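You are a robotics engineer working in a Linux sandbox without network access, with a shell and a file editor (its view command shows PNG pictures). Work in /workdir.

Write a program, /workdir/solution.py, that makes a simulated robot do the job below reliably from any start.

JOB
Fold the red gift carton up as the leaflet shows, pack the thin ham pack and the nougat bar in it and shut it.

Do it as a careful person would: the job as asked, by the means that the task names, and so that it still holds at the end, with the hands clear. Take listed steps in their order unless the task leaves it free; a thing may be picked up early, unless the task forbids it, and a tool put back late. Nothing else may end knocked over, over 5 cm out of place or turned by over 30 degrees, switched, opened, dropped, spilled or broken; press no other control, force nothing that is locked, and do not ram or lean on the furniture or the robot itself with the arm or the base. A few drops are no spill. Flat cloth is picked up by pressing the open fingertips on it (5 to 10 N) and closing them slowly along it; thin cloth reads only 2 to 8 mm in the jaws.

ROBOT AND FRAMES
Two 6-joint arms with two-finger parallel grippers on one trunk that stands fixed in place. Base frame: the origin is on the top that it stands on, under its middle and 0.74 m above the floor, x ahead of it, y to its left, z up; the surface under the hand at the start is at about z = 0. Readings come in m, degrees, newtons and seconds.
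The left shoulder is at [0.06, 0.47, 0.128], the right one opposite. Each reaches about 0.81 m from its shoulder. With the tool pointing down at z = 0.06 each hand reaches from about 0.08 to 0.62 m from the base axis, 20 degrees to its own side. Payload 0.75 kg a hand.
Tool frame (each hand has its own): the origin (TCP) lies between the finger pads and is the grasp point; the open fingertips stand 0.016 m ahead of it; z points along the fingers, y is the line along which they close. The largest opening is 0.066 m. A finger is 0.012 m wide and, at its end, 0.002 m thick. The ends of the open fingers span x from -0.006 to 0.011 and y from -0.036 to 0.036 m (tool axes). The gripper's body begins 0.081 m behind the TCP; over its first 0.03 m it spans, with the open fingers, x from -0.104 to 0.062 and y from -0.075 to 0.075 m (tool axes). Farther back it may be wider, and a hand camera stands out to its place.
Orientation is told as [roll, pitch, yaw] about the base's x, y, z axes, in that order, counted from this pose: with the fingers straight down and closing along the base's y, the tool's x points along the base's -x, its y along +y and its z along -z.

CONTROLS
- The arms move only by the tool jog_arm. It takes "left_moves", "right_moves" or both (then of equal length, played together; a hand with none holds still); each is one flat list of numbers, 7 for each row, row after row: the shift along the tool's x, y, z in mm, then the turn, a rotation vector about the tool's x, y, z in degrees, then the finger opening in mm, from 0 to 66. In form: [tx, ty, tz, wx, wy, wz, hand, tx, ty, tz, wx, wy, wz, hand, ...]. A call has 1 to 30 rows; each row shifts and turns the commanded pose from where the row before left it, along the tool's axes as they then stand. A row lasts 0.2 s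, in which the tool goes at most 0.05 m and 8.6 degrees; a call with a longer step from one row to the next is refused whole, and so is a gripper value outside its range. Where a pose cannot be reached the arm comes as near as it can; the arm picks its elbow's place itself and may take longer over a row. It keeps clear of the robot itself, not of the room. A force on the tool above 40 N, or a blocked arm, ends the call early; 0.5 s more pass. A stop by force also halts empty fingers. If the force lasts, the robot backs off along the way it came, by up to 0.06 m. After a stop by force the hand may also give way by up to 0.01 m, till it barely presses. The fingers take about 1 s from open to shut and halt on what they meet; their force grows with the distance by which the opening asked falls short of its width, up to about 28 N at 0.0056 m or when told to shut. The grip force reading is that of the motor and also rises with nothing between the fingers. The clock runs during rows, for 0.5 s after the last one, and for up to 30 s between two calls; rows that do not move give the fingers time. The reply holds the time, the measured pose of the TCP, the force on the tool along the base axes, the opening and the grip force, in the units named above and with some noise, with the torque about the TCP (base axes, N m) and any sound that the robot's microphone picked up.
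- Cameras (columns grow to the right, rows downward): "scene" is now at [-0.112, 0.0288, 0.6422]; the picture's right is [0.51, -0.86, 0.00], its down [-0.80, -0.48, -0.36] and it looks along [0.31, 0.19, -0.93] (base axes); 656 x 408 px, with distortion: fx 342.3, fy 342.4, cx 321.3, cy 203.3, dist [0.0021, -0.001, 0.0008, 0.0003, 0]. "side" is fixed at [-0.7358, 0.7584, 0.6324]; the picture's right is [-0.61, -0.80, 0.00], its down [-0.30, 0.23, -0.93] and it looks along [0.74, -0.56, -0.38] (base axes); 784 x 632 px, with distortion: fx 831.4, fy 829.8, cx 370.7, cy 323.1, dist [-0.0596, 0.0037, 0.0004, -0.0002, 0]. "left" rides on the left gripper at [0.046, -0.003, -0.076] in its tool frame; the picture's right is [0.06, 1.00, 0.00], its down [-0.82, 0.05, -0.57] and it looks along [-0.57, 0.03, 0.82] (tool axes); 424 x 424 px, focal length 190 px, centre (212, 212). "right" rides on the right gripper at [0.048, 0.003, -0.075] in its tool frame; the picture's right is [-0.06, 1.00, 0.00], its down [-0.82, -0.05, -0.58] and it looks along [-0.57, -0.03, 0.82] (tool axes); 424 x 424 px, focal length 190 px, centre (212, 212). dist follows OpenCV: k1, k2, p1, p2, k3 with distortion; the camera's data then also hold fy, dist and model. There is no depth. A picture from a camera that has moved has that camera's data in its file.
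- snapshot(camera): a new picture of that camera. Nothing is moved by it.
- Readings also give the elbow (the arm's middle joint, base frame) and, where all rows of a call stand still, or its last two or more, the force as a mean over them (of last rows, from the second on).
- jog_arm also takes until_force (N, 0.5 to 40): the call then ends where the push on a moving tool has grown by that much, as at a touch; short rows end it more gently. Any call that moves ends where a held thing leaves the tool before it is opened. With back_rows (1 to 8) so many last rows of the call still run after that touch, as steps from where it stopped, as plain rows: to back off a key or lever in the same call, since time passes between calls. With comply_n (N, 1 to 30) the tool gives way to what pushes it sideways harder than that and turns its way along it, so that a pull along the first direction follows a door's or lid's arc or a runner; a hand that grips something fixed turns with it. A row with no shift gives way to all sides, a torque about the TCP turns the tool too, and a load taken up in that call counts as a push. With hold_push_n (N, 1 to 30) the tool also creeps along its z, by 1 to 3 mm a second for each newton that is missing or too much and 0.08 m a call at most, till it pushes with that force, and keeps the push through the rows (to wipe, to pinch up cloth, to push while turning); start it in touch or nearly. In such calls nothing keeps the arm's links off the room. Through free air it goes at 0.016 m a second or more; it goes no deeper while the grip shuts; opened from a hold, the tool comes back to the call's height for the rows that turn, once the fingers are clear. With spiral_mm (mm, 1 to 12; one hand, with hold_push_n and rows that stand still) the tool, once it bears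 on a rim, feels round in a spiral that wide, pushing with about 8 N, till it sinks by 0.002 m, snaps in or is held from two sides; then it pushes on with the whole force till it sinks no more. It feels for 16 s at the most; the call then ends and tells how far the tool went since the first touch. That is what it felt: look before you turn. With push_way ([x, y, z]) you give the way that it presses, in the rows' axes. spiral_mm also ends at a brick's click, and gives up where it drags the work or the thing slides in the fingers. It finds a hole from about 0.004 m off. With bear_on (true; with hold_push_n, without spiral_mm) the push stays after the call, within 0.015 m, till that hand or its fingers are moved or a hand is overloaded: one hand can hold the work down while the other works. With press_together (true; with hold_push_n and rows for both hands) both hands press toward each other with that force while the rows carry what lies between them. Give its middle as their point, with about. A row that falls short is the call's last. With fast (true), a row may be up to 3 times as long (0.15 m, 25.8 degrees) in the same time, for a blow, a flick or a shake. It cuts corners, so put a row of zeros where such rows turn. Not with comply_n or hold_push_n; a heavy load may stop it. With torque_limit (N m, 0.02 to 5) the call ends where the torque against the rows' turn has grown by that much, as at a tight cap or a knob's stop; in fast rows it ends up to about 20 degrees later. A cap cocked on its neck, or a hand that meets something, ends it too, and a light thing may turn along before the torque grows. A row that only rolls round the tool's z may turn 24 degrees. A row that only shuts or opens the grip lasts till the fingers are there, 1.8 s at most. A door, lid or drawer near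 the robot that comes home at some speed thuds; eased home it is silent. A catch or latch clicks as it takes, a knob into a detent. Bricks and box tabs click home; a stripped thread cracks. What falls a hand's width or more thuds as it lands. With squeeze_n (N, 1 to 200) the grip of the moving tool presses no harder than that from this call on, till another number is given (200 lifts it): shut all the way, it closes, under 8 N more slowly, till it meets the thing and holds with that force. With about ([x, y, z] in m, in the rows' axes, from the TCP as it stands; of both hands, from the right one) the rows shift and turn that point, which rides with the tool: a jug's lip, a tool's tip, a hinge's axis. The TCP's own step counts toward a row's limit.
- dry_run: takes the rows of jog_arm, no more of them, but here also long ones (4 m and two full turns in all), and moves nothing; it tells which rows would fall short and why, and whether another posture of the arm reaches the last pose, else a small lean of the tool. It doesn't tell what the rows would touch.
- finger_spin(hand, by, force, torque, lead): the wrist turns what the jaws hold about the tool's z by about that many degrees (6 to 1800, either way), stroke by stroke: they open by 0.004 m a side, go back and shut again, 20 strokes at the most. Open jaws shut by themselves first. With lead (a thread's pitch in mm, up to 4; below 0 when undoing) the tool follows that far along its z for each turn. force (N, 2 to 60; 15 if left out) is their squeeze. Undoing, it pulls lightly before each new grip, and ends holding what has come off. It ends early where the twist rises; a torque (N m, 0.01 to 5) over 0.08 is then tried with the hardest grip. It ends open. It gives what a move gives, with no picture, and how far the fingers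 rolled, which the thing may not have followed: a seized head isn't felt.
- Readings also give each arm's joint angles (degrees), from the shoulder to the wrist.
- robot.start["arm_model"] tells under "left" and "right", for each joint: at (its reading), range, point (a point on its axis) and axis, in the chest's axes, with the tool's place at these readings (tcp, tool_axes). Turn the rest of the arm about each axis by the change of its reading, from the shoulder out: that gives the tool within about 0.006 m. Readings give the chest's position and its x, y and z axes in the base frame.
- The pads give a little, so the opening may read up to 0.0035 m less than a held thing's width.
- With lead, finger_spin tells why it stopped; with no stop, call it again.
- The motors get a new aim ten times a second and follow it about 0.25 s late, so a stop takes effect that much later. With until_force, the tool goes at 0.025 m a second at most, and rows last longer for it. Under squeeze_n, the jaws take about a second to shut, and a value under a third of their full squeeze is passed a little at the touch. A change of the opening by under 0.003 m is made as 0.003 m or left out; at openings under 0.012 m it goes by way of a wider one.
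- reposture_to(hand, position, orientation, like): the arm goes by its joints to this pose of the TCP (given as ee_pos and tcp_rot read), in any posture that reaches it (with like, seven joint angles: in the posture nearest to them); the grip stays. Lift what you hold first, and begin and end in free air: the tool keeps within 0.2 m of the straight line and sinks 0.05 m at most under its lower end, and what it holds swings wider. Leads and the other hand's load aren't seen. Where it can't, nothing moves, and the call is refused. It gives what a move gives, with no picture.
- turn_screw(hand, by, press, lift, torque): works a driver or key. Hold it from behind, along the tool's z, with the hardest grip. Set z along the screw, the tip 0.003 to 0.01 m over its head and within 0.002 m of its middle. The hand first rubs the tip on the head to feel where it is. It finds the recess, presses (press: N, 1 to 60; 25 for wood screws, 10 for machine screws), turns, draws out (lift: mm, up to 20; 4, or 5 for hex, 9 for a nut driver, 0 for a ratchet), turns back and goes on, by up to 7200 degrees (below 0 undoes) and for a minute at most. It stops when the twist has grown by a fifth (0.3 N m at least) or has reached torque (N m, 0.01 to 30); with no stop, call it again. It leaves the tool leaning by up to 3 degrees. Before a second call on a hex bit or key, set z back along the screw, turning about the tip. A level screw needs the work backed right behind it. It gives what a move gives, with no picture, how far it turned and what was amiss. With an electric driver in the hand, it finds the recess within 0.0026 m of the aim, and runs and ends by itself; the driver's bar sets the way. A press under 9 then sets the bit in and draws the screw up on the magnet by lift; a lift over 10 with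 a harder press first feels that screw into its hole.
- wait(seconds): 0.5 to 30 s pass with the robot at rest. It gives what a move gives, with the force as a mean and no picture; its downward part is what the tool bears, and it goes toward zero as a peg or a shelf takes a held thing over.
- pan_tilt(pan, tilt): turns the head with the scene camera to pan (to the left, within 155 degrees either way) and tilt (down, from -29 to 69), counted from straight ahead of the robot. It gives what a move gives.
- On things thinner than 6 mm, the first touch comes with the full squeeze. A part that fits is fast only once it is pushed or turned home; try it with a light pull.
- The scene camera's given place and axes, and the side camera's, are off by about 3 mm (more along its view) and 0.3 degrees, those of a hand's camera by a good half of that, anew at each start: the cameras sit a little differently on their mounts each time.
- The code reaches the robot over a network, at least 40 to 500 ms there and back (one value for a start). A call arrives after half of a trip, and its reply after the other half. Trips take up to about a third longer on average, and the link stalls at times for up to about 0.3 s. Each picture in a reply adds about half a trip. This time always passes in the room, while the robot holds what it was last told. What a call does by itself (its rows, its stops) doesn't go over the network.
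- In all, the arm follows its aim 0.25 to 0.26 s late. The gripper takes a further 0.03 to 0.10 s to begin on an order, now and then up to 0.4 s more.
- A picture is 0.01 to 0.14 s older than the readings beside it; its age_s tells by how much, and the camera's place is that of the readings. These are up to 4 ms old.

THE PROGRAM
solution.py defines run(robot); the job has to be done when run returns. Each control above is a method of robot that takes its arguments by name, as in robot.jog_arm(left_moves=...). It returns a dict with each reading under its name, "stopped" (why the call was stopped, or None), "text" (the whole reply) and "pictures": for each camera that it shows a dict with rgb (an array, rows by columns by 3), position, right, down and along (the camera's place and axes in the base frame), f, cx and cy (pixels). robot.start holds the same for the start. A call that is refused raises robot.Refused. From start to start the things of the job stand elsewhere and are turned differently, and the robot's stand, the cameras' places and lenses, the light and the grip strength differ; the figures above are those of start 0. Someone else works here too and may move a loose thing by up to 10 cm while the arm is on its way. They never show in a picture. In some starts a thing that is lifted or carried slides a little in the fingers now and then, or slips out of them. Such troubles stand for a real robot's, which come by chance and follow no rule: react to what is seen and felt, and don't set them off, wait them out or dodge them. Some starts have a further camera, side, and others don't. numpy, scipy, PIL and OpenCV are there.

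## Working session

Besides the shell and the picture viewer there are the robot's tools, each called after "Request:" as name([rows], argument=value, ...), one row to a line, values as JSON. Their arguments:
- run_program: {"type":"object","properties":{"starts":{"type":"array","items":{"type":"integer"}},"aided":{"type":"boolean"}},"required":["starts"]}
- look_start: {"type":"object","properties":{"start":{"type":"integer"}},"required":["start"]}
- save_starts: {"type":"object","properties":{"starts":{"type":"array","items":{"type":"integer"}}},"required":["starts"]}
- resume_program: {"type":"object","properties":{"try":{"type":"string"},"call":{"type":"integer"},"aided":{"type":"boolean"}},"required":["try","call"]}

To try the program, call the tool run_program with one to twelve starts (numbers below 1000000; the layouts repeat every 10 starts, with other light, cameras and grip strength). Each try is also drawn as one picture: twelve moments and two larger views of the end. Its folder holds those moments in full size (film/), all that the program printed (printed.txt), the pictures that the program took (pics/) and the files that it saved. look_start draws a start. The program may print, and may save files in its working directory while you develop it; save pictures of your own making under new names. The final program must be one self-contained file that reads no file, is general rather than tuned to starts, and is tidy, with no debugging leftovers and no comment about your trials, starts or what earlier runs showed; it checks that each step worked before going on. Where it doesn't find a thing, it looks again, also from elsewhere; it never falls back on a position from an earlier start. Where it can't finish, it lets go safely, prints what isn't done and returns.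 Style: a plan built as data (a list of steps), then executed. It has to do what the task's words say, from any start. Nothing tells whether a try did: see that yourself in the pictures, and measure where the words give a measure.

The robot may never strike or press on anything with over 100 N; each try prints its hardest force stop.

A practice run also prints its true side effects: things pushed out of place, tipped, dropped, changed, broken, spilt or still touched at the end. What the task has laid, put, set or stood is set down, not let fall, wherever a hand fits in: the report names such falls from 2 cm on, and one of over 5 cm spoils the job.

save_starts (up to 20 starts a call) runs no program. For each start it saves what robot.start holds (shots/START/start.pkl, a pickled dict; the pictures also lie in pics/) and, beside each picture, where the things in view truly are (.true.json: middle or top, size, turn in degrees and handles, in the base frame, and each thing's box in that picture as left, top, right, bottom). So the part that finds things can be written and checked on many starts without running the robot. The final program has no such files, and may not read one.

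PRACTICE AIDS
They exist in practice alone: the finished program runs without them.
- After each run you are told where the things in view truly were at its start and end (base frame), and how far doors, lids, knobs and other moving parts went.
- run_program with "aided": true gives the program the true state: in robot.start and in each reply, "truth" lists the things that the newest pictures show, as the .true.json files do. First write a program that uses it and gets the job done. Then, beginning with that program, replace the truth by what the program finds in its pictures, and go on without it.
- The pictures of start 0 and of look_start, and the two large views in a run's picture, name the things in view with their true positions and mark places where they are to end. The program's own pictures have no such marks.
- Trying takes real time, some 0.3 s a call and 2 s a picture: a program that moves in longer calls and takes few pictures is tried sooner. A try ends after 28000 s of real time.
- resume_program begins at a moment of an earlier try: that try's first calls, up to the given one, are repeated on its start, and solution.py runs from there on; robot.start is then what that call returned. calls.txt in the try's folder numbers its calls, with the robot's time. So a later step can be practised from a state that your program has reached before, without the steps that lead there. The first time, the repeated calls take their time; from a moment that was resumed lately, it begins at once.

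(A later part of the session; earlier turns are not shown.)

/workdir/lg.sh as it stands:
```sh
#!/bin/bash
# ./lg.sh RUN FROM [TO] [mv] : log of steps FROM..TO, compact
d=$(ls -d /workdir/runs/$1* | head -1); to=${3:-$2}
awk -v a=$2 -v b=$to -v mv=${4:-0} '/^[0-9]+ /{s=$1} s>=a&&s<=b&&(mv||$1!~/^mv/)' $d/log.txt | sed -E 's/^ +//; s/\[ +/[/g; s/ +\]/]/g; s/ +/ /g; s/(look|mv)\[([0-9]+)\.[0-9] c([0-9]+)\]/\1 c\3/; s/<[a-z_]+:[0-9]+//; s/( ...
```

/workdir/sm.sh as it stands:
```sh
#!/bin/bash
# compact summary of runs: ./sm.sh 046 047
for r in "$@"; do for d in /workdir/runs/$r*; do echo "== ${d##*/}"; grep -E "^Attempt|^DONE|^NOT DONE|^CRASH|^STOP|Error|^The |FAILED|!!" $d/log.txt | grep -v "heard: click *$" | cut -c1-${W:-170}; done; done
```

Request:
run_program(starts=[0,1,2,3,4,5,6,9], aided=true)

```text
start 0: the program ran to its end; ended at 1165 s after 398 calls; force stops 1, the hardest at 40 N; side effects: none; picture: runs/048_start0/film.png
truly, at the start (base frame, m): red gift carton middle [0.316, 0.006, 0.002], turned -80.0 degrees; thin ham pack middle [0.217, 0.285, 0.009], turned -9.0 degrees; red gift carton inside top [0.32, 0.006, 0.003], turned -80.0 degrees; nougat bar middle [0.104, -0.055, 0.008], turned 67.0 degrees; red gift carton right outer wall middle [0.336, -0.105, 0.002], turned to -0.0 degrees (shut 90.0, open 0.0); red gift carton right wall top middle [0.341, -0.135, 0.002], turned to -0.0 degrees (shut 90.0, open 0.0); red gift carton right inner wall middle [0.346, -0.163, 0.002], turned to -0.0 degrees (shut 90.0, open 0.0); red gift carton right back ear middle [0.401, -0.082, 0.002], turned to 0.0 degrees (shut 90.0, open 0.0); red gift carton right front ear middle [0.267, -0.106, 0.002], turned to -0.0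 degrees (shut 90.0, open 0.0); red gift carton back wall middle [0.385, 0.018, 0.002], turned to -0.0 degrees (shut 90.0, open 0.0); red gift carton front wall middle [0.247, -0.007, 0.002], turned to 0.0 degrees (shut 90.0, open 0.0); gift box leaflet middle [0.626, 0.24, 0.133], turned -75.0 degrees; red gift carton right lid wing middle [0.469, -0.062, 0.002], turned to 0.0 degrees (shut 90.0, open 0.0); red gift carton lid middle [0.452, 0.03, 0.002], turned to -0.0 degrees (shut 90.0, open 0.0); red gift carton left inner wall middle [0.286, 0.174, 0.002], turned to -0.0 degrees (shut 90.0, open 0.0); red gift carton left lid wing middle [0.435, 0.122, 0.002], turned to 0.0 degrees (shut 90.0, open 0.0)
truly, at the end (base frame, m): red gift carton middle [0.315, -0.007, 0.002], turned -86.0 degrees; thin ham pack middle [0.093, 0.261, 0.009], turned -91.0 degrees; red gift carton inside top [0.319, -0.007, 0.003], turned -86.0 degrees; nougat bar middle [0.092, -0.257, 0.008], turned 90.0 degrees; barrel lid middle [0.31, -0.455, 0.014], turned -90.0 degrees; round nozzle middle [0.215, -0.488, 0.029], turned -90.0 degrees; red gift carton right lid wing middle [0.355, -0.096, 0.096], turned to 23.3 degrees (shut 90.0, open 0.0); sealing ring middle [0.31, -0.54, 0.005], turned -90.0 degrees; star nozzle middle [0.215, -0.553, 0.029], turned -90.0 degrees; red gift carton left lid wing middle [0.333, 0.068, 0.096], turned to 92.3 degrees (shut 90.0, open 0.0); red gift carton right wall top middle [0.32, -0.089, 0.054], turned to 94.1 degrees (shut 90.0, open 0.0); red gift carton left wall top middle [0.309, 0.076, 0.054], turned to 94.7 degrees (shut 90.0, open 0.0); red gift carton right outer wall middle [0.32, -0.093, 0.028], turned to 89.5 degrees (shut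 90.0, open 0.0); red gift carton right front ear middle [0.295, -0.091, 0.026], turned to 89.3 degrees (shut 90.0, open 0.0); red gift carton right inner wall middle [0.319, -0.086, 0.028], turned to 85.2 degrees (shut 90.0, open 0.0); red gift carton right back ear middle [0.344, -0.088, 0.026], turned to 89.3 degrees (shut 90.0, open 0.0)
truly, parts that move: red gift carton right outer wall turns from 90 (shut) to 0 (open) degrees: -0 at the start, -0 to 90.5 on the way, 89.5 at the end; red gift carton right wall top turns from 90 (shut) to 0 (open) degrees: -0 at the start, -0.2 to 95.4 on the way, 94.1 at the end; red gift carton right inner wall turns from 90 (shut) to 0 (open) degrees: -0 at the start, -0 to 109.5 on the way, 85.2 at the end; red gift carton right back ear turns from 90 (shut) to 0 (open) degrees: 0 at the start, -1.1 to 156 on the way, 89.3 at the end; red gift carton right front ear turns from 90 (shut) to 0 (open) degrees: -0 at the start, -23.6 to 157 on the way, 89.3 at the end; red gift carton back wall turns from 90 (shut) to 0 (open) degrees: -0 at the start, -0 to 91.5 on the way, 90.6 at the end; red gift carton front wall turns from 90 (shut) to 0 (open) degrees: 0 at the start, 0 to 144.6 on the way, 90 at the end; red gift carton right lid wing turns from 90 (shut) to 0 (open) degrees: 0 at the start, -0.1 to 50.6 on the way, 23.3 at the end
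NOT DONE fold the right wing

start 1: the program ran to its end; ended at 375 s after 143 calls; force stops 4, the hardest at 40 N; side effects: none; picture: runs/048_start1/film.png
truly, at the start (base frame, m): red gift carton middle [0.255, 0.159, 0.002], turned -147.0 degrees; thin ham pack middle [0.17, 0.354, 0.009], turned -167.0 degrees; red gift carton inside top [0.257, 0.156, 0.003], turned -147.0 degrees; nougat bar middle [0.089, -0.177, 0.008], turned 37.0 degrees; red gift carton right lid wing middle [0.252, -0.008, 0.002], turned to 0.0 degrees (shut 90.0, open 0.0); red gift carton lid middle [0.331, 0.043, 0.002], turned to -0.0 degrees (shut 90.0, open 0.0); red gift carton tuck flap middle [0.366, -0.011, 0.002], turned to -0.0 degrees (shut 90.0, open 0.0); red gift carton right back ear middle [0.208, 0.046, 0.002], turned to 0.0 degrees (shut 90.0, open 0.0); red gift carton back wall middle [0.293, 0.1, 0.002], turned to -0.0 degrees (shut 90.0, open 0.0); red gift carton left lid wing middle [0.408, 0.094, 0.002], turned to 0.0 degrees (shut 90.0, open 0.0); red gift carton right outer wall middle [0.161, 0.097, 0.002], turned to -0.0 degrees (shut 90.0, open 0.0); red gift carton right wall top middle [0.136, 0.081, 0.002], turned to -0.0 degrees (shut 90.0, open 0.0); red gift carton left back ear middle [0.377, 0.157, 0.002], turned to 0.0 degrees (shut 90.0, open 0.0); red gift carton right inner wall middle [0.111, 0.065, 0.002], turned to -0.0 degrees (shut 90.0, open 0.0); red gift carton right front ear middle [0.133, 0.161, 0.002], turned to -0.0 degrees (shut 90.0, open 0.0); red gift carton front wall middle [0.216, 0.217, 0.002], turned to 0.0 degrees (shut 90.0, open 0.0)
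truly, at the end (base frame, m): red gift carton middle [0.294, 0.017, 0.002], turned -119.0 degrees; thin ham pack middle [0.274, 0.478, 0.009], turned -89.0 degrees; red gift carton inside top [0.298, 0.015, 0.003], turned -119.0 degrees; nougat bar middle [0.026, -0.188, 0.008], turned 91.0 degrees; barrel lid middle [0.31, -0.405, 0.014], turned -90.0 degrees; round nozzle middle [0.215, -0.438, 0.029], turned -90.0 degrees; sealing ring middle [0.31, -0.49, 0.005], turned -90.0 degrees; star nozzle middle [0.215, -0.503, 0.029], turned -90.0 degrees; red gift carton left inner wall middle [0.378, 0.167, 0.002], turned to -0.0 degrees (shut 90.0, open 0.0); red gift carton left front ear middle [0.284, 0.139, 0.002], turned to 0.0 degrees (shut 90.0, open 0.0); nozzle block middle [0.215, -0.533, 0.027], turned -90.0 degrees; red gift carton left wall top middle [0.364, 0.141, 0.002], turned to -0.3 degrees (shut 90.0, open 0.0); red gift carton right lid wing middle [0.369, -0.132, 0.002], turned to 0.0 degrees (shut 90.0, open 0.0); nozzle holder middle [0.312, -0.572, 0.016], turned -80.0 degrees; flat nozzle middle [0.215, -0.568, 0.029], turned -90.0 degrees; red gift carton left outer wall middle [0.349, 0.115, 0.002], turned to 0.2 degrees (shut 90.0, open 0.0)
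truly, parts that move: red gift carton right lid wing turns from 90 (shut) to 0 (open) degrees: 0 at the start, 0 to 0 on the way, 0 at the end; red gift carton lid turns from 90 (shut) to 0 (open) degrees: -0 at the start, -0.1 to -0 on the way, -0.1 at the end; red gift carton tuck flap turns from 90 (shut) to 0 (open) degrees: -0 at the start, -0 to -0 on the way, 0 at the end; red gift carton right back ear turns from 90 (shut) to 0 (open) degrees: 0 at the start, 0 to 0.1 on the way, 0.1 at the end; red gift carton back wall turns from 90 (shut) to 0 (open) degrees: -0 at the start, -0 to 0.2 on the way, 0.1 at the end; red gift carton left lid wing turns from 90 (shut) to 0 (open) degrees: 0 at the start, 0 to 0.1 on the way, 0.1 at the end; red gift carton right outer wall turns from 90 (shut) to 0 (open) degrees: -0 at the start, -0 to 0.4 on the way, 0 at the end; red gift carton right wall top turns from 90 (shut) to 0 (open) degrees: -0 at the start, -0.4 to -0 on the way, -0.3 at the end
NOT DONE slide the blank between the arms

start 2: the program ran to its end; ended at 266 s after 126 calls; force stops 4, the hardest at 40 N; side effects: none; picture: runs/048_start2/film.png
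truly, at the start (base frame, m): red gift carton middle [0.17, 0.224, 0.002], turned -43.0 degrees; thin ham pack middle [0.202, 0.451, 0.009], turned 166.0 degrees; red gift carton inside top [0.173, 0.227, 0.003], turned -43.0 degrees; nougat bar middle [0.043, -0.119, 0.008], turned -24.0 degrees; red gift carton right inner wall middle [0.295, 0.106, 0.002], turned to -0.0 degrees (shut 90.0, open 0.0); red gift carton right wall top middle [0.274, 0.126, 0.002], turned to -0.0 degrees (shut 90.0, open 0.0); red gift carton right front ear middle [0.197, 0.105, 0.002], turned to -0.0 degrees (shut 90.0, open 0.0); red gift carton right outer wall middle [0.252, 0.147, 0.002], turned to -0.0 degrees (shut 90.0, open 0.0); red gift carton right back ear middle [0.29, 0.204, 0.002], turned to 0.0 degrees (shut 90.0, open 0.0); red gift carton tuck flap middle [0.309, 0.372, 0.002], turned to -0.0 degrees (shut 90.0, open 0.0); red gift carton front wall middle [0.122, 0.173, 0.002], turned to 0.0 degrees (shut 90.0, open 0.0); red gift carton lid middle [0.265, 0.325, 0.002], turned to -0.0 degrees (shut 90.0, open 0.0); red gift carton right lid wing middle [0.333, 0.26, 0.002], turned to 0.0 degrees (shut 90.0, open 0.0); red gift carton left lid wing middle [0.197, 0.388, 0.002], turned to 0.0 degrees (shut 90.0, open 0.0); red gift carton back wall middle [0.218, 0.275, 0.002], turned to -0.0 degrees (shut 90.0, open 0.0); gift box leaflet middle [0.611, 0.295, 0.133], turned -78.0 degrees
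truly, at the end (base frame, m): red gift carton middle [0.177, 0.209, 0.002], turned -43.0 degrees; thin ham pack middle [0.33, 0.558, 0.009], turned 180.0 degrees; red gift carton inside top [0.18, 0.212, 0.003], turned -43.0 degrees; nougat bar middle [0.089, -0.258, 0.008], turned -90.0 degrees; barrel lid middle [0.31, -0.405, 0.014], turned -90.0 degrees; red gift carton tuck flap middle [0.317, 0.356, 0.002], turned to 0.0 degrees (shut 90.0, open 0.0); red gift carton lid middle [0.272, 0.309, 0.002], turned to -0.1 degrees (shut 90.0, open 0.0); round nozzle middle [0.215, -0.438, 0.029], turned -90.0 degrees; red gift carton left lid wing middle [0.204, 0.373, 0.002], turned to 0.0 degrees (shut 90.0, open 0.0); red gift carton back wall middle [0.225, 0.26, 0.002], turned to 0.0 degrees (shut 90.0, open 0.0); red gift carton right lid wing middle [0.34, 0.245, 0.002], turned to 0.0 degrees (shut 90.0, open 0.0); red gift carton left back ear middle [0.151, 0.328, 0.002], turned to 0.1 degrees (shut 90.0, open 0.0); sealing ring middle [0.31, -0.49, 0.005], turned -90.0 degrees; red gift carton right back ear middle [0.297, 0.189, 0.002], turned to 0.1 degrees (shut 90.0, open 0.0); star nozzle middle [0.215, -0.503, 0.029], turned -90.0 degrees; nozzle block middle [0.215, -0.533, 0.027], turned -90.0 degrees
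truly, parts that move: red gift carton right inner wall turns from 90 (shut) to 0 (open) degrees: -0 at the start, -0 to -0 on the way, -0 at the end; red gift carton right wall top turns from 90 (shut) to 0 (open) degrees: -0 at the start, -0 to -0 on the way, -0 at the end; red gift carton right front ear turns from 90 (shut) to 0 (open) degrees: -0 at the start, -0 to -0 on the way, 0 at the end; red gift carton right outer wall turns from 90 (shut) to 0 (open) degrees: -0 at the start, -0 to 0.5 on the way, 0.5 at the end; red gift carton right back ear turns from 90 (shut) to 0 (open) degrees: 0 at the start, 0 to 0.1 on the way, 0.1 at the end; red gift carton tuck flap turns from 90 (shut) to 0 (open) degrees: -0 at the start, -0 to -0 on the way, 0 at the end; red gift carton front wall turns from 90 (shut) to 0 (open) degrees: 0 at the start, 0 to 0.2 on the way, 0.2 at the end; red gift carton lid turns from 90 (shut) to 0 (open) degrees: -0 at the start, -0.1 to -0 on the way, -0.1 at the end
NOT DONE slide the blank between the arms

start 3: the program ran to its end; ended at 173 s after 97 calls; force stops 0; side effects: none; picture: runs/048_start3/film.png
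truly, at the start (base frame, m): red gift carton middle [0.29, 0.275, 0.002], turned -149.0 degrees; thin ham pack middle [0.204, 0.503, 0.009], turned -162.0 degrees; red gift carton inside top [0.292, 0.271, 0.003], turned -149.0 degrees; nougat bar middle [0.098, -0.103, 0.008], turned 176.0 degrees; barrel lid middle [0.31, -0.405, 0.014], turned -90.0 degrees; sealing ring middle [0.31, -0.49, 0.005], turned -90.0 degrees; nozzle holder middle [0.312, -0.572, 0.016], turned -80.0 degrees; round nozzle middle [0.215, -0.437, 0.029], turned -90.0 degrees; star nozzle middle [0.215, -0.502, 0.029], turned -90.0 degrees; red gift carton front wall middle [0.253, 0.334, 0.002], turned to 0.0 degrees (shut 90.0, open 0.0); red gift carton left front ear middle [0.34, 0.386, 0.002], turned to -0.0 degrees (shut 90.0, open 0.0); nozzle block middle [0.215, -0.532, 0.027], turned -90.0 degrees; flat nozzle middle [0.215, -0.567, 0.029], turned -90.0 degrees; red gift carton left outer wall middle [0.386, 0.333, 0.002], turned to -0.0 degrees (shut 90.0, open 0.0); red gift carton left wall top middle [0.411, 0.349, 0.002], turned to -0.0 degrees (shut 90.0, open 0.0); red gift carton left inner wall middle [0.436, 0.364, 0.002], turned to -0.0 degrees (shut 90.0, open 0.0)
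truly, at the end (base frame, m): red gift carton middle [0.29, 0.275, 0.002], turned -149.0 degrees; thin ham pack middle [0.204, 0.503, 0.009], turned -162.0 degrees; red gift carton inside top [0.292, 0.271, 0.003], turned -149.0 degrees; nougat bar middle [0.098, -0.103, 0.008], turned 176.0 degrees; barrel lid middle [0.31, -0.405, 0.014], turned -90.0 degrees; red gift carton front wall middle [0.253, 0.334, 0.002], turned to 0.0 degrees (shut 90.0, open 0.0); red gift carton left front ear middle [0.34, 0.386, 0.002], turned to -0.0 degrees (shut 90.0, open 0.0); red gift carton left outer wall middle [0.386, 0.333, 0.002], turned to -0.0 degrees (shut 90.0, open 0.0); round nozzle middle [0.215, -0.437, 0.029], turned -90.0 degrees; red gift carton left wall top middle [0.411, 0.349, 0.002], turned to -0.0 degrees (shut 90.0, open 0.0); red gift carton back wall middle [0.326, 0.215, 0.002], turned to -0.0 degrees (shut 90.0, open 0.0); red gift carton left back ear middle [0.411, 0.269, 0.002], turned to 0.0 degrees (shut 90.0, open 0.0); red gift carton left inner wall middle [0.436, 0.364, 0.002], turned to -0.0 degrees (shut 90.0, open 0.0); sealing ring middle [0.31, -0.49, 0.005], turned -90.0 degrees; red gift carton right front ear middle [0.168, 0.281, 0.002], turned to -0.0 degrees (shut 90.0, open 0.0); star nozzle middle [0.215, -0.502, 0.029], turned -90.0 degrees
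truly, parts that move: red gift carton front wall turns from 90 (shut) to 0 (open) degrees: 0 at the start, 0 to 0 on the way, 0 at the end; red gift carton left front ear turns from 90 (shut) to 0 (open) degrees: -0 at the start, -0 to -0 on the way, -0 at the end; red gift carton left outer wall turns from 90 (shut) to 0 (open) degrees: -0 at the start, -0 to -0 on the way, -0 at the end; red gift carton left wall top turns from 90 (shut) to 0 (open) degrees: -0 at the start, -0 to -0 on the way, -0 at the end; red gift carton left inner wall turns from 90 (shut) to 0 (open) degrees: -0 at the start, -0 to -0 on the way, -0 at the end; red gift carton back wall turns from 90 (shut) to 0 (open) degrees: -0 at the start, -0 to -0 on the way, -0 at the end; red gift carton left back ear turns from 90 (shut) to 0 (open) degrees: 0 at the start, 0 to 0 on the way, 0 at the end; red gift carton right front ear turns from 90 (shut) to 0 (open) degrees: -0 at the start, -0 to -0 on the way, -0 at the end
NOT DONE put the nougat bar aside

start 4: the program ran to its end; ended at 212 s after 90 calls; force stops 4, the hardest at 40 N; side effects: none; picture: runs/048_start4/film.png
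truly, at the start (base frame, m): red gift carton middle [0.231, 0.181, 0.002], turned 82.0 degrees; thin ham pack middle [0.265, 0.525, 0.009], turned -87.0 degrees; red gift carton inside top [0.227, 0.181, 0.003], turned 82.0 degrees; nougat bar middle [0.285, -0.136, 0.008], turned -24.0 degrees; sealing ring middle [0.31, -0.49, 0.005], turned -90.0 degrees; barrel lid middle [0.31, -0.405, 0.014], turned -90.0 degrees; nozzle holder middle [0.312, -0.572, 0.016], turned -80.0 degrees; round nozzle middle [0.215, -0.437, 0.029], turned -90.0 degrees; star nozzle middle [0.215, -0.502, 0.029], turned -90.0 degrees; nozzle block middle [0.215, -0.532, 0.027], turned -90.0 degrees; flat nozzle middle [0.215, -0.567, 0.029], turned -90.0 degrees; red gift carton right inner wall middle [0.254, 0.351, 0.002], turned to -0.0 degrees (shut 90.0, open 0.0); red gift carton right wall top middle [0.25, 0.322, 0.002], turned to -0.0 degrees (shut 90.0, open 0.0); red gift carton right outer wall middle [0.246, 0.292, 0.002], turned to -0.0 degrees (shut 90.0, open 0.0); red gift carton right front ear middle [0.312, 0.272, 0.002], turned to -0.0 degrees (shut 90.0, open 0.0); red gift carton right back ear middle [0.177, 0.29, 0.002], turned to 0.0 degrees (shut 90.0, open 0.0)
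truly, at the end (base frame, m): red gift carton middle [0.263, 0.117, 0.002], turned 81.0 degrees; thin ham pack middle [0.265, 0.525, 0.009], turned -87.0 degrees; red gift carton inside top [0.259, 0.118, 0.003], turned 81.0 degrees; nougat bar middle [0.083, -0.258, 0.008], turned 90.0 degrees; barrel lid middle [0.31, -0.405, 0.014], turned -90.0 degrees; red gift carton right inner wall middle [0.289, 0.287, 0.002], turned to -0.0 degrees (shut 90.0, open 0.0); red gift carton right wall top middle [0.285, 0.258, 0.002], turned to -0.0 degrees (shut 90.0, open 0.0); round nozzle middle [0.215, -0.437, 0.029], turned -90.0 degrees; red gift carton right outer wall middle [0.28, 0.229, 0.002], turned to 0.1 degrees (shut 90.0, open 0.0); red gift carton right back ear middle [0.211, 0.227, 0.002], turned to 0.1 degrees (shut 90.0, open 0.0); red gift carton right front ear middle [0.346, 0.207, 0.002], turned to 0.0 degrees (shut 90.0, open 0.0); sealing ring middle [0.31, -0.49, 0.005], turned -90.0 degrees; star nozzle middle [0.215, -0.502, 0.029], turned -90.0 degrees; red gift carton right lid wing middle [0.141, 0.23, 0.002], turned to 0.0 degrees (shut 90.0, open 0.0); nozzle block middle [0.215, -0.532, 0.027], turned -90.0 degrees; nozzle holder middle [0.312, -0.572, 0.016], turned -80.0 degrees
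truly, parts that move: red gift carton right inner wall turns from 90 (shut) to 0 (open) degrees: -0 at the start, -0 to -0 on the way, -0 at the end; red gift carton right wall top turns from 90 (shut) to 0 (open) degrees: -0 at the start, -0 to -0 on the way, -0 at the end; red gift carton right outer wall turns from 90 (shut) to 0 (open) degrees: -0 at the start, -0 to 0.2 on the way, 0.1 at the end; red gift carton right front ear turns from 90 (shut) to 0 (open) degrees: -0 at the start, -0 to -0 on the way, 0 at the end; red gift carton right back ear turns from 90 (shut) to 0 (open) degrees: 0 at the start, 0 to 0.1 on the way, 0.1 at the end; red gift carton front wall turns from 90 (shut) to 0 (open) degrees: 0 at the start, 0 to 0.2 on the way, 0.2 at the end; red gift carton right lid wing turns from 90 (shut) to 0 (open) degrees: 0 at the start, 0 to 0 on the way, 0 at the end; red gift carton back wall turns from 90 (shut) to 0 (open) degrees: -0 at the start, -0 to 0.1 on the way, 0 at the end
NOT DONE slide the blank between the arms

start 5: the program ran to its end; ended at 1466 s after 516 calls; force stops 2, the hardest at 40 N; side effects: none; picture: runs/048_start5/film.png
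truly, at the start (base frame, m): red gift carton middle [0.352, 0.146, 0.002], turned -37.0 degrees; thin ham pack middle [0.128, 0.218, 0.009], turned 68.0 degrees; red gift carton inside top [0.355, 0.149, 0.003], turned -37.0 degrees; nougat bar middle [0.291, -0.198, 0.008], turned 113.0 degrees; red gift carton right front ear middle [0.391, 0.03, 0.002], turned to -0.0 degrees (shut 90.0, open 0.0); red gift carton front wall middle [0.31, 0.09, 0.002], turned to 0.0 degrees (shut 90.0, open 0.0); red gift carton right outer wall middle [0.442, 0.077, 0.002], turned to -0.0 degrees (shut 90.0, open 0.0); red gift carton right wall top middle [0.465, 0.059, 0.002], turned to -0.0 degrees (shut 90.0, open 0.0); red gift carton right inner wall middle [0.488, 0.041, 0.002], turned to -0.0 degrees (shut 90.0, open 0.0); red gift carton right back ear middle [0.474, 0.138, 0.002], turned to 0.0 degrees (shut 90.0, open 0.0); red gift carton left front ear middle [0.231, 0.153, 0.002], turned to -0.0 degrees (shut 90.0, open 0.0); red gift carton left back ear middle [0.314, 0.261, 0.002], turned to 0.0 degrees (shut 90.0, open 0.0); red gift carton left lid wing middle [0.363, 0.312, 0.002], turned to 0.0 degrees (shut 90.0, open 0.0); red gift carton back wall middle [0.395, 0.201, 0.002], turned to -0.0 degrees (shut 90.0, open 0.0); red gift carton left wall top middle [0.24, 0.232, 0.002], turned to -0.0 degrees (shut 90.0, open 0.0); red gift carton left outer wall middle [0.263, 0.214, 0.002], turned to -0.0 degrees (shut 90.0, open 0.0)
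truly, at the end (base frame, m): red gift carton middle [0.328, 0.008, 0.002], turned -71.0 degrees; thin ham pack middle [0.087, 0.251, 0.009], turned 90.0 degrees; red gift carton inside top [0.332, 0.009, 0.003], turned -71.0 degrees; nougat bar middle [0.091, -0.255, 0.008], turned 91.0 degrees; barrel lid middle [0.31, -0.505, 0.014], turned -90.0 degrees; red gift carton left lid wing middle [0.346, 0.113, 0.096], turned to -0.1 degrees (shut 90.0, open 0.0); red gift carton left inner wall middle [0.271, 0.17, 0.002], turned to 0.7 degrees (shut 90.0, open 0.0); red gift carton left wall top middle [0.281, 0.142, 0.002], turned to -0.4 degrees (shut 90.0, open 0.0); round nozzle middle [0.215, -0.538, 0.029], turned -90.0 degrees; red gift carton left outer wall middle [0.291, 0.114, 0.002], turned to 0.4 degrees (shut 90.0, open 0.0); red gift carton right lid wing middle [0.407, -0.063, 0.096], turned to 1.1 degrees (shut 90.0, open 0.0); red gift carton left back ear middle [0.325, 0.094, 0.027], turned to 89.5 degrees (shut 90.0, open 0.0); red gift carton right wall top middle [0.356, -0.07, 0.055], turned to 85.7 degrees (shut 90.0, open 0.0); red gift carton left front ear middle [0.25, 0.087, 0.026], turned to -11.4 degrees (shut 90.0, open 0.0); red gift carton right front ear middle [0.331, -0.078, 0.027], turned to 89.3 degrees (shut 90.0, open 0.0); red gift carton right outer wall middle [0.357, -0.073, 0.028], turned to 89.5 degrees (shut 90.0, open 0.0)
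truly, parts that move: red gift carton right front ear turns from 90 (shut) to 0 (open) degrees: -0 at the start, -26.4 to 155.2 on the way, 89.3 at the end; red gift carton front wall turns from 90 (shut) to 0 (open) degrees: 0 at the start, 0 to 145.7 on the way, 88.7 at the end; red gift carton right outer wall turns from 90 (shut) to 0 (open) degrees: -0 at the start, -0 to 90.5 on the way, 89.5 at the end; red gift carton right wall top turns from 90 (shut) to 0 (open) degrees: -0 at the start, -0.7 to 91 on the way, 85.7 at the end; red gift carton right inner wall turns from 90 (shut) to 0 (open) degrees: -0 at the start, -0 to 109.3 on the way, 93.5 at the end; red gift carton right back ear turns from 90 (shut) to 0 (open) degrees: 0 at the start, -1.1 to 160.2 on the way, 89.3 at the end; red gift carton left front ear turns from 90 (shut) to 0 (open) degrees: -0 at the start, -26.4 to 0.3 on the way, -11.4 at the end; red gift carton left back ear turns from 90 (shut) to 0 (open) degrees: 0 at the start, -4.1 to 160.1 on the way, 89.5 at the end
NOT DONE fold the left front ear in

start 6: the program ran to its end; ended at 195 s after 85 calls; force stops 4, the hardest at 40 N; side effects: none; picture: runs/048_start6/film.png
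truly, at the start (base frame, m): red gift carton middle [0.283, 0.251, 0.002], turned -109.0 degrees; thin ham pack middle [0.203, 0.546, 0.009], turned -33.0 degrees; red gift carton inside top [0.287, 0.249, 0.003], turned -109.0 degrees; nougat bar middle [0.314, -0.084, 0.008], turned -78.0 degrees; nozzle holder middle [0.312, -0.522, 0.016], turned -80.0 degrees; sealing ring middle [0.31, -0.44, 0.005], turned -90.0 degrees; barrel lid middle [0.31, -0.355, 0.014], turned -90.0 degrees; star nozzle middle [0.215, -0.452, 0.029], turned -90.0 degrees; flat nozzle middle [0.215, -0.517, 0.029], turned -90.0 degrees; red gift carton left inner wall middle [0.339, 0.413, 0.002], turned to -0.0 degrees (shut 90.0, open 0.0); nozzle block middle [0.215, -0.482, 0.027], turned -90.0 degrees; round nozzle middle [0.215, -0.387, 0.029], turned -90.0 degrees; red gift carton left wall top middle [0.329, 0.385, 0.002], turned to -0.0 degrees (shut 90.0, open 0.0); red gift carton left outer wall middle [0.319, 0.357, 0.002], turned to -0.0 degrees (shut 90.0, open 0.0); red gift carton left front ear middle [0.251, 0.368, 0.002], turned to -0.0 degrees (shut 90.0, open 0.0); red gift carton left back ear middle [0.38, 0.324, 0.002], turned to 0.0 degrees (shut 90.0, open 0.0)
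truly, at the end (base frame, m): red gift carton middle [0.296, 0.184, 0.002], turned -108.0 degrees; thin ham pack middle [0.203, 0.546, 0.009], turned -33.0 degrees; red gift carton inside top [0.3, 0.183, 0.003], turned -108.0 degrees; nougat bar middle [0.089, -0.253, 0.008], turned -90.0 degrees; barrel lid middle [0.31, -0.355, 0.014], turned -90.0 degrees; red gift carton left wall top middle [0.339, 0.32, 0.002], turned to -0.0 degrees (shut 90.0, open 0.0); red gift carton left front ear middle [0.261, 0.301, 0.002], turned to 0.4 degrees (shut 90.0, open 0.0); red gift carton left inner wall middle [0.348, 0.348, 0.002], turned to -0.0 degrees (shut 90.0, open 0.0); round nozzle middle [0.215, -0.387, 0.029], turned -90.0 degrees; red gift carton left outer wall middle [0.33, 0.291, 0.002], turned to 0.1 degrees (shut 90.0, open 0.0); sealing ring middle [0.31, -0.44, 0.005], turned -90.0 degrees; star nozzle middle [0.215, -0.452, 0.029], turned -90.0 degrees; red gift carton left back ear middle [0.391, 0.26, 0.002], turned to 0.1 degrees (shut 90.0, open 0.0); red gift carton front wall middle [0.229, 0.205, 0.002], turned to 0.1 degrees (shut 90.0, open 0.0); nozzle block middle [0.215, -0.482, 0.027], turned -90.0 degrees; nozzle holder middle [0.312, -0.522, 0.016], turned -80.0 degrees
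truly, parts that move: red gift carton left inner wall turns from 90 (shut) to 0 (open) degrees: -0 at the start, -0 to -0 on the way, -0 at the end; red gift carton left wall top turns from 90 (shut) to 0 (open) degrees: -0 at the start, -0 to -0 on the way, -0 at the end; red gift carton left outer wall turns from 90 (shut) to 0 (open) degrees: -0 at the start, -0 to 0.4 on the way, 0.1 at the end; red gift carton left front ear turns from 90 (shut) to 0 (open) degrees: -0 at the start, -0 to 0.4 on the way, 0.4 at the end; red gift carton left back ear turns from 90 (shut) to 0 (open) degrees: 0 at the start, 0 to 0.1 on the way, 0.1 at the end; red gift carton front wall turns from 90 (shut) to 0 (open) degrees: 0 at the start, 0 to 0.2 on the way, 0.1 at the end; red gift carton back wall turns from 90 (shut) to 0 (open) degrees: -0 at the start, -0 to 0.1 on the way, -0 at the end; red gift carton left lid wing turns from 90 (shut) to 0 (open) degrees: 0 at the start, 0 to 0.2 on the way, 0.2 at the end
NOT DONE slide the blank between the arms

start 9: the program ran to its end; ended at 315 s after 112 calls; force stops 4, the hardest at 40 N; side effects: none; picture: runs/048_start9/film.png
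truly, at the start (base frame, m): red gift carton middle [0.306, 0.181, 0.002], turned 121.0 degrees; thin ham pack middle [0.32, 0.498, 0.009], turned 95.0 degrees; red gift carton inside top [0.302, 0.179, 0.003], turned 121.0 degrees; nougat bar middle [0.31, -0.115, 0.008], turned -114.0 degrees; sealing ring middle [0.31, -0.49, 0.005], turned -90.0 degrees; barrel lid middle [0.31, -0.405, 0.014], turned -90.0 degrees; nozzle holder middle [0.312, -0.572, 0.016], turned -80.0 degrees; star nozzle middle [0.215, -0.502, 0.029], turned -90.0 degrees; round nozzle middle [0.215, -0.437, 0.029], turned -90.0 degrees; nozzle block middle [0.215, -0.532, 0.027], turned -90.0 degrees; flat nozzle middle [0.215, -0.567, 0.029], turned -90.0 degrees; red gift carton right front ear middle [0.313, 0.302, 0.002], turned to -0.0 degrees (shut 90.0, open 0.0); red gift carton right inner wall middle [0.218, 0.328, 0.002], turned to -0.0 degrees (shut 90.0, open 0.0); red gift carton right wall top middle [0.233, 0.303, 0.002], turned to -0.0 degrees (shut 90.0, open 0.0); red gift carton right outer wall middle [0.248, 0.277, 0.002], turned to -0.0 degrees (shut 90.0, open 0.0); red gift carton right back ear middle [0.195, 0.232, 0.002], turned to 0.0 degrees (shut 90.0, open 0.0)
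truly, at the end (base frame, m): red gift carton middle [0.349, 0.036, 0.002], turned 167.0 degrees; thin ham pack middle [0.32, 0.498, 0.009], turned 95.0 degrees; red gift carton inside top [0.348, 0.032, 0.003], turned 167.0 degrees; nougat bar middle [0.089, -0.253, 0.008], turned -89.0 degrees; barrel lid middle [0.31, -0.405, 0.014], turned -90.0 degrees; round nozzle middle [0.215, -0.437, 0.029], turned -90.0 degrees; sealing ring middle [0.31, -0.49, 0.005], turned -90.0 degrees; star nozzle middle [0.215, -0.502, 0.029], turned -90.0 degrees; red gift carton tuck flap middle [0.305, -0.162, 0.002], turned to 0.4 degrees (shut 90.0, open 0.0); nozzle block middle [0.215, -0.532, 0.027], turned -90.0 degrees; red gift carton right front ear middle [0.266, 0.125, 0.002], turned to 0.1 degrees (shut 90.0, open 0.0); nozzle holder middle [0.312, -0.572, 0.016], turned -80.0 degrees; flat nozzle middle [0.215, -0.567, 0.029], turned -90.0 degrees; red gift carton left lid wing middle [0.41, -0.119, 0.002], turned to -0.0 degrees (shut 90.0, open 0.0); red gift carton lid middle [0.319, -0.099, 0.002], turned to -0.1 degrees (shut 90.0, open 0.0); red gift carton front wall middle [0.365, 0.104, 0.002], turned to 0.3 degrees (shut 90.0, open 0.0)
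truly, parts that move: red gift carton right front ear turns from 90 (shut) to 0 (open) degrees: -0 at the start, -0 to 0.1 on the way, 0.1 at the end; red gift carton right inner wall turns from 90 (shut) to 0 (open) degrees: -0 at the start, -0 to -0 on the way, -0 at the end; red gift carton right wall top turns from 90 (shut) to 0 (open) degrees: -0 at the start, -0 to -0 on the way, -0 at the end; red gift carton right outer wall turns from 90 (shut) to 0 (open) degrees: -0 at the start, -0 to 0.3 on the way, 0.2 at the end; red gift carton right back ear turns from 90 (shut) to 0 (open) degrees: 0 at the start, 0 to 0.7 on the way, 0.7 at the end; red gift carton front wall turns from 90 (shut) to 0 (open) degrees: 0 at the start, 0 to 0.4 on the way, 0.3 at the end; red gift carton back wall turns from 90 (shut) to 0 (open) degrees: -0 at the start, -0 to 0.2 on the way, 0 at the end; red gift carton right lid wing turns from 90 (shut) to 0 (open) degrees: 0 at the start, 0 to 0.6 on the way, 0.6 at the end
NOT DONE slide the blank between the arms
```

```bash
cd /workdir && W=150 ./sm.sh 048 | sed -E 's/^ +//; s/<[a-z_]+:[0-9]+//' | grep -v "left the tool" | awk '!/^!!/ || /force|reach|blocked/' | cut -c1-150 | head -90
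```

```text
== 048_start0
!! 225.5 jog_arm spin_blank:978 stopped in row 30 (left hand): the force on the tool passed its limit at 40 N (the readings are 
Attempt 1 to slide the blank between the arms failed: a move ended early (stopped in row 30 (left hand): the force on the tool passed its limit at 40 
look[1087.2 c371] check_fold:1064 FAILED fit=(np.int64(57), np.float64(0.4956521739130435))  B=91 lid=1 Rw=23 moved[-0.2 -2.  -1. ]
Attempt 1 to fold the right wing failed: the carton isn't seen in the shape that it should have.
look[1114.6 c380] hold:1057 FAILED fit=(np.int64(63), np.float64(0.5206611570247934)) 
Attempt 2 to fold the right wing failed: the carton isn't seen in the shape that it should have.
look[1132.7 c386] hold:1047 FAILED fit=(np.int64(62), np.float64(0.3522727272727273)) 
Attempt 3 to fold the right wing failed: the carton isn't seen in the shape that it should have.
look[1151.8 c393] hold:1047 FAILED fit=(np.int64(63), np.float64(0.36416184971098264)) 
Attempt 4 to fold the right wing failed: the carton isn't seen in the shape that it should have.
NOT DONE from fold the right wing
== 048_start1
!! 177.2 jog_arm draw_blank:960 stopped in row 28 (left hand): the force on the tool passed its limit at 40 N (the readings are 
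Attempt 1 to slide the blank between the arms failed: a move ended early (stopped in row 28 (left hand): the force on the tool passed its limit at 40 
!! 288.2 jog_arm spin_blank:978 stopped in row 10 (right hand): the force on the tool passed its limit at 40 N (the readings are
Attempt 2 to slide the blank between the arms failed: a move ended early (stopped in row 10 (right hand): the force on the tool passed its limit at 40
!! 322.6 jog_arm spin_blank:978 stopped in row 9 (right hand): the force on the tool passed its limit at 40 N (the readings are 
Attempt 3 to slide the blank between the arms failed: a move ended early (stopped in row 9 (right hand): the force on the tool passed its limit at 40 
!! 357.0 jog_arm spin_blank:978 stopped in row 8 (right hand): the force on the tool passed its limit at 40 N (the readings are 
Attempt 4 to slide the blank between the arms failed: a move ended early (stopped in row 8 (right hand): the force on the tool passed its limit at 40 
NOT DONE from slide the blank between the arms
== 048_start2
!! 117.5 jog_arm pick:873 left hand out of reach, approached as far as the arm can: row 2 (row 2: the arm would meet the robot's b
Attempt 1 to put the ham pack aside failed: a move ended early (out of reach).
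!! 141.2 jog_arm pick:873 left hand out of reach, approached as far as the arm can: row 2 (row 2: the arm would meet the robot's b
Attempt 2 to put the ham pack aside failed: a move ended early (out of reach).
!! 192.9 jog_arm draw_blank:960 stopped in row 27 (left hand): the force on the tool passed its limit at 40 N (the readings are 
Attempt 1 to slide the blank between the arms failed: a move ended early (stopped in row 27 (left hand): the force on the tool passed its limit at 40 
!! 213.2 jog_arm draw_blank:960 stopped in row 28 (left hand): the force on the tool passed its limit at 40 N (the readings are 
Attempt 2 to slide the blank between the arms failed: a move ended early (stopped in row 28 (left hand): the force on the tool passed its limit at 40 
!! 232.9 jog_arm draw_blank:960 stopped in row 28 (left hand): the force on the tool passed its limit at 40 N (the readings are 
Attempt 3 to slide the blank between the arms failed: a move ended early (stopped in row 28 (left hand): the force on the tool passed its limit at 40 
!! 252.8 jog_arm draw_blank:960 stopped in row 28 (left hand): the force on the tool passed its limit at 40 N (the readings are 
Attempt 4 to slide the blank between the arms failed: a move ended early (stopped in row 28 (left hand): the force on the tool passed its limit at 40 
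NOT DONE from slide the blank between the arms
== 048_start3
Attempt 1 to put the nougat bar aside failed: the right hand has no room at [  94. -104.].
Attempt 2 to put the nougat bar aside failed: the right hand has no room at [  94. -104.].
Attempt 3 to put the nougat bar aside failed: the right hand has no room at [  94. -104.].
Attempt 4 to put the nougat bar aside failed: the right hand has no room at [  94. -104.].
NOT DONE from put the nougat bar aside
== 048_start4
!! 145.0 jog_arm draw_blank:960 stopped in row 29 (left hand): the force on the tool passed its limit at 40 N (the readings are 
Attempt 1 to slide the blank between the arms failed: a move ended early (stopped in row 29 (left hand): the force on the tool passed its limit at 40 
!! 163.5 jog_arm draw_blank:960 stopped in row 29 (left hand): the force on the tool passed its limit at 40 N (the readings are 
Attempt 2 to slide the blank between the arms failed: a move ended early (stopped in row 29 (left hand): the force on the tool passed its limit at 40 
!! 182.0 jog_arm draw_blank:960 stopped in row 29 (left hand): the force on the tool passed its limit at 40 N (the readings are 
Attempt 3 to slide the blank between the arms failed: a move ended early (stopped in row 29 (left hand): the force on the tool passed its limit at 40 
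!! 200.1 jog_arm draw_blank:960 stopped in row 28 (left hand): the force on the tool passed its limit at 40 N (the readings are 
Attempt 4 to slide the blank between the arms failed: a move ended early (stopped in row 28 (left hand): the force on the tool passed its limit at 40 
NOT DONE from slide the blank between the arms
== 048_start5
!! 207.1 jog_arm spin_blank:978 stopped in row 8 (left hand): the force on the tool passed its limit at 40 N (the readings are f
Attempt 1 to slide the blank between the arms failed: a move ended early (stopped in row 8 (left hand): the force on the tool passed its limit at 40 N
Attempt 2 to slide the blank between the arms failed: the blank doesn't come to the work place.
!! 1219.9 jog_arm fold_ear:1162 stopped in row 4 (left hand): the force on the tool passed its limit at 40 N (the readings are from after the st
Attempt 1 to fold the right front ear in failed: a move ended early (stopped in row 4 (left hand): the force on the tool passed its limit at 40 N (the
Attempt 1 to fold the left front ear in failed: the left hand cannot reach [191. 114.  50.].
Attempt 2 to fold the left front ear in failed: the left hand cannot reach [192. 115.  50.].
Attempt 3 to fold the left front ear in failed: the left hand cannot reach [192. 115.  50.].
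Attempt 4 to fold the left front ear in failed: the left hand cannot reach [193. 116.  50.].
NOT DONE from fold the left front ear in
== 048_start6
!! 126.3 jog_arm draw_blank:960 stopped in row 27 (left hand): the force on the tool passed its limit at 40 N (the readings are 
Attempt 1 to slide the blank between the arms failed: a move ended early (stopped in row 27 (left hand): the force on the tool passed its limit at 40 
!! 145.1 jog_arm draw_blank:960 stopped in row 27 (left hand): the force on the tool passed its limit at 40 N (the readings are 
Attempt 2 to slide the blank between the arms failed: a move ended early (stopped in row 27 (left hand): the force on the tool passed its limit at 40 
!! 164.0 jog_arm draw_blank:960 stopped in row 27 (left hand): the force on the tool passed its limit at 40 N (the readings are 
Attempt 3 to slide the blank between the arms failed: a move ended early (stopped in row 27 (left hand): the force on the tool passed its limit at 40 
!! 183.0 jog_arm draw_blank:960 stopped in row 27 (left hand): the force on the tool passed its limit at 40 N (the readings are 
Attempt 4 to slide the blank between the arms failed: a move ended early (stopped in row 27 (left hand): the force on the tool passed its limit at 40 
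NOT DONE from slide the blank between the arms
== 048_start9
!! 184.8 jog_arm spin_blank:978 stopped in row 3 (right hand): the force on the tool passed its limit at 40 N (the readings are 
Attempt 1 to slide the blank between the arms failed: a move ended early (stopped in row 3 (right hand): the force on the tool passed its limit at 40 
!! 222.4 jog_arm spin_blank:978 stopped in row 9 (right hand): the force on the tool passed its limit at 40 N (the readings are 
Attempt 2 to slide the blank between the arms failed: a move ended early (stopped in row 9 (right hand): the force on the tool passed its limit at 40 
!! 259.1 jog_arm spin_blank:978 stopped in row 9 (right hand): the force on the tool passed its limit at 40 N (the readings are 
Attempt 3 to slide the blank between the arms failed: a move ended early (stopped in row 9 (right hand): the force on the tool passed its limit at 40 
!! 295.9 jog_arm spin_blank:978 stopped in row 9 (right hand): the force on the tool passed its limit at 40 N (the readings are 
Attempt 4 to slide the blank between the arms failed: a move ended early (stopped in row 9 (right hand): the force on the tool passed its limit at 40 
NOT DONE from slide the blank between the arms
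```

```bash
cd /workdir && ./lg.sh 048_start6 4 4 1 | head -30; grep -m3 "force" runs/048_start6/log.txt | cut -c1-400
```

```text
4 slide the blank between the arms [116.6 c49 cpu8]
look c50 slide_blank:988 err[0 3.7 -0.3] n293/0.97 
!! 126.3 jog_arm draw_blank:960 stopped in row 27 (left hand): the force on the tool passed its limit at 40 N (the readings are from after the stop)
Attempt 1 to slide the blank between the arms failed: a move ended early (stopped in row 27 (left hand): the force on the tool passed its limit at 40 N (the readings are 
c54 withdraw:1411 l to[313 226 6] e[0.3 -0.3 0.1] F[0 -1 1] w10.1 
c55 withdraw:1413 l to[304 235 74] e[1.4 -0.5 -1] F[-0 0 -2] w10.1 
c56 park:702 l to[340 10 190] e[0 -0.1 -0.9] F[-2 -1 -3] w10.1 
c57 withdraw:1411 r to[544 229 191] e[0.1 -0.2 0.1] F[-0 1 0] w49.7 
c58 park:702 r to[340 10 190] e[0.7 0.4 0.3] F[-0 2 1] w49.7 
look c59 slide_blank:988 err[-0.6 3.9 -0.1] n292/0.97 moved[15.1 8.4 0]
!! 145.1 jog_arm draw_blank:960 stopped in row 27 (left hand): the force on the tool passed its limit at 40 N (the readings are from after the stop)
Attempt 2 to slide the blank between the arms failed: a move ended early (stopped in row 27 (left hand): the force on the tool passed its limit at 40 N (the readings are 
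c63 withdraw:1411 l to[316 211 5] e[0.4 -0.1 0.1] F[-0 0 0] w10.1 
c64 withdraw:1413 l to[307 220 74] e[0.4 1.7 -0.7] F[0 0 -2] w10.1 
c65 park:702 l to[340 10 190] e[-0.9 -0.4 -0.9] F[-1 -1 -2] w10.1 
c66 withdraw:1411 r to[532 217 189] e[-0.2 0.3 0.1] F[-1 1 -0] w59.8 
c67 park:702 r to[340 10 190] e[-1.1 0 1.5] F[1 -2 -2] w59.8 
look c68 slide_blank:988 err[-0.6 3.4 0] n294/0.98 moved[13.2 7.7 0]
!! 164.0 jog_arm draw_blank:960 stopped in row 27 (left hand): the force on the tool passed its limit at 40 N (the readings are from after the stop)
Attempt 3 to slide the blank between the arms failed: a move ended early (stopped in row 27 (left hand): the force on the tool passed its limit at 40 N (the readings are 
c72 withdraw:1411 l to[320 184 6] e[0 1.2 0] F[-1 0 1] w10.1 
c73 withdraw:1413 l to[310 195 74] e[0.9 0.7 -0.3] F[-0 0 -2] w10.1 
c74 park:702 l to[340 10 190] e[-0.6 -0.6 -1.2] F[-1 2 1] w10.1 
c75 withdraw:1411 r to[517 209 192] e[-0.3 0.2 0.3] F[-1 1 2] w65.9 
c76 park:702 r to[340 10 190] e[-0.7 -0.1 -0.1] F[-1 2 1] w65.9 
look c77 slide_blank:988 err[-0.4 3.9 -0.8] n298/0.99 moved[19.5 10.9 1]
!! 183.0 jog_arm draw_blank:960 stopped in row 27 (left hand): the force on the tool passed its limit at 40 N (the readings are from after the stop)
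Attempt 4 to slide the blank between the arms failed: a move ended early (stopped in row 27 (left hand): the force on the tool passed its limit at 40 N (the readings are 
c81 withdraw:1411 l to[323 177 6] e[0 0.1 0.1] F[1 -0 -0] w10.1 
c82 withdraw:1413 l to[314 186 74] e[0.3 0.8 -2] F[1 0 -3] w10.1 
      !! 126.3 jog_arm draw_blank:960<slide_blank:993 stopped in row 27 (left hand): the force on the tool passed its limit at 40 N (the readings are from after the stop); the commanded pose is now the measured one | stopped
Attempt 1 to slide the blank between the arms failed: a move ended early (stopped in row 27 (left hand): the force on the tool passed its limit at 40 N (the readings are from after the stop)).
      !! 145.1 jog_arm draw_blank:960<slide_blank:993 stopped in row 27 (left hand): the force on the tool passed its limit at 40 N (the readings are from after the stop); the commanded pose is now the measured one | stopped
```

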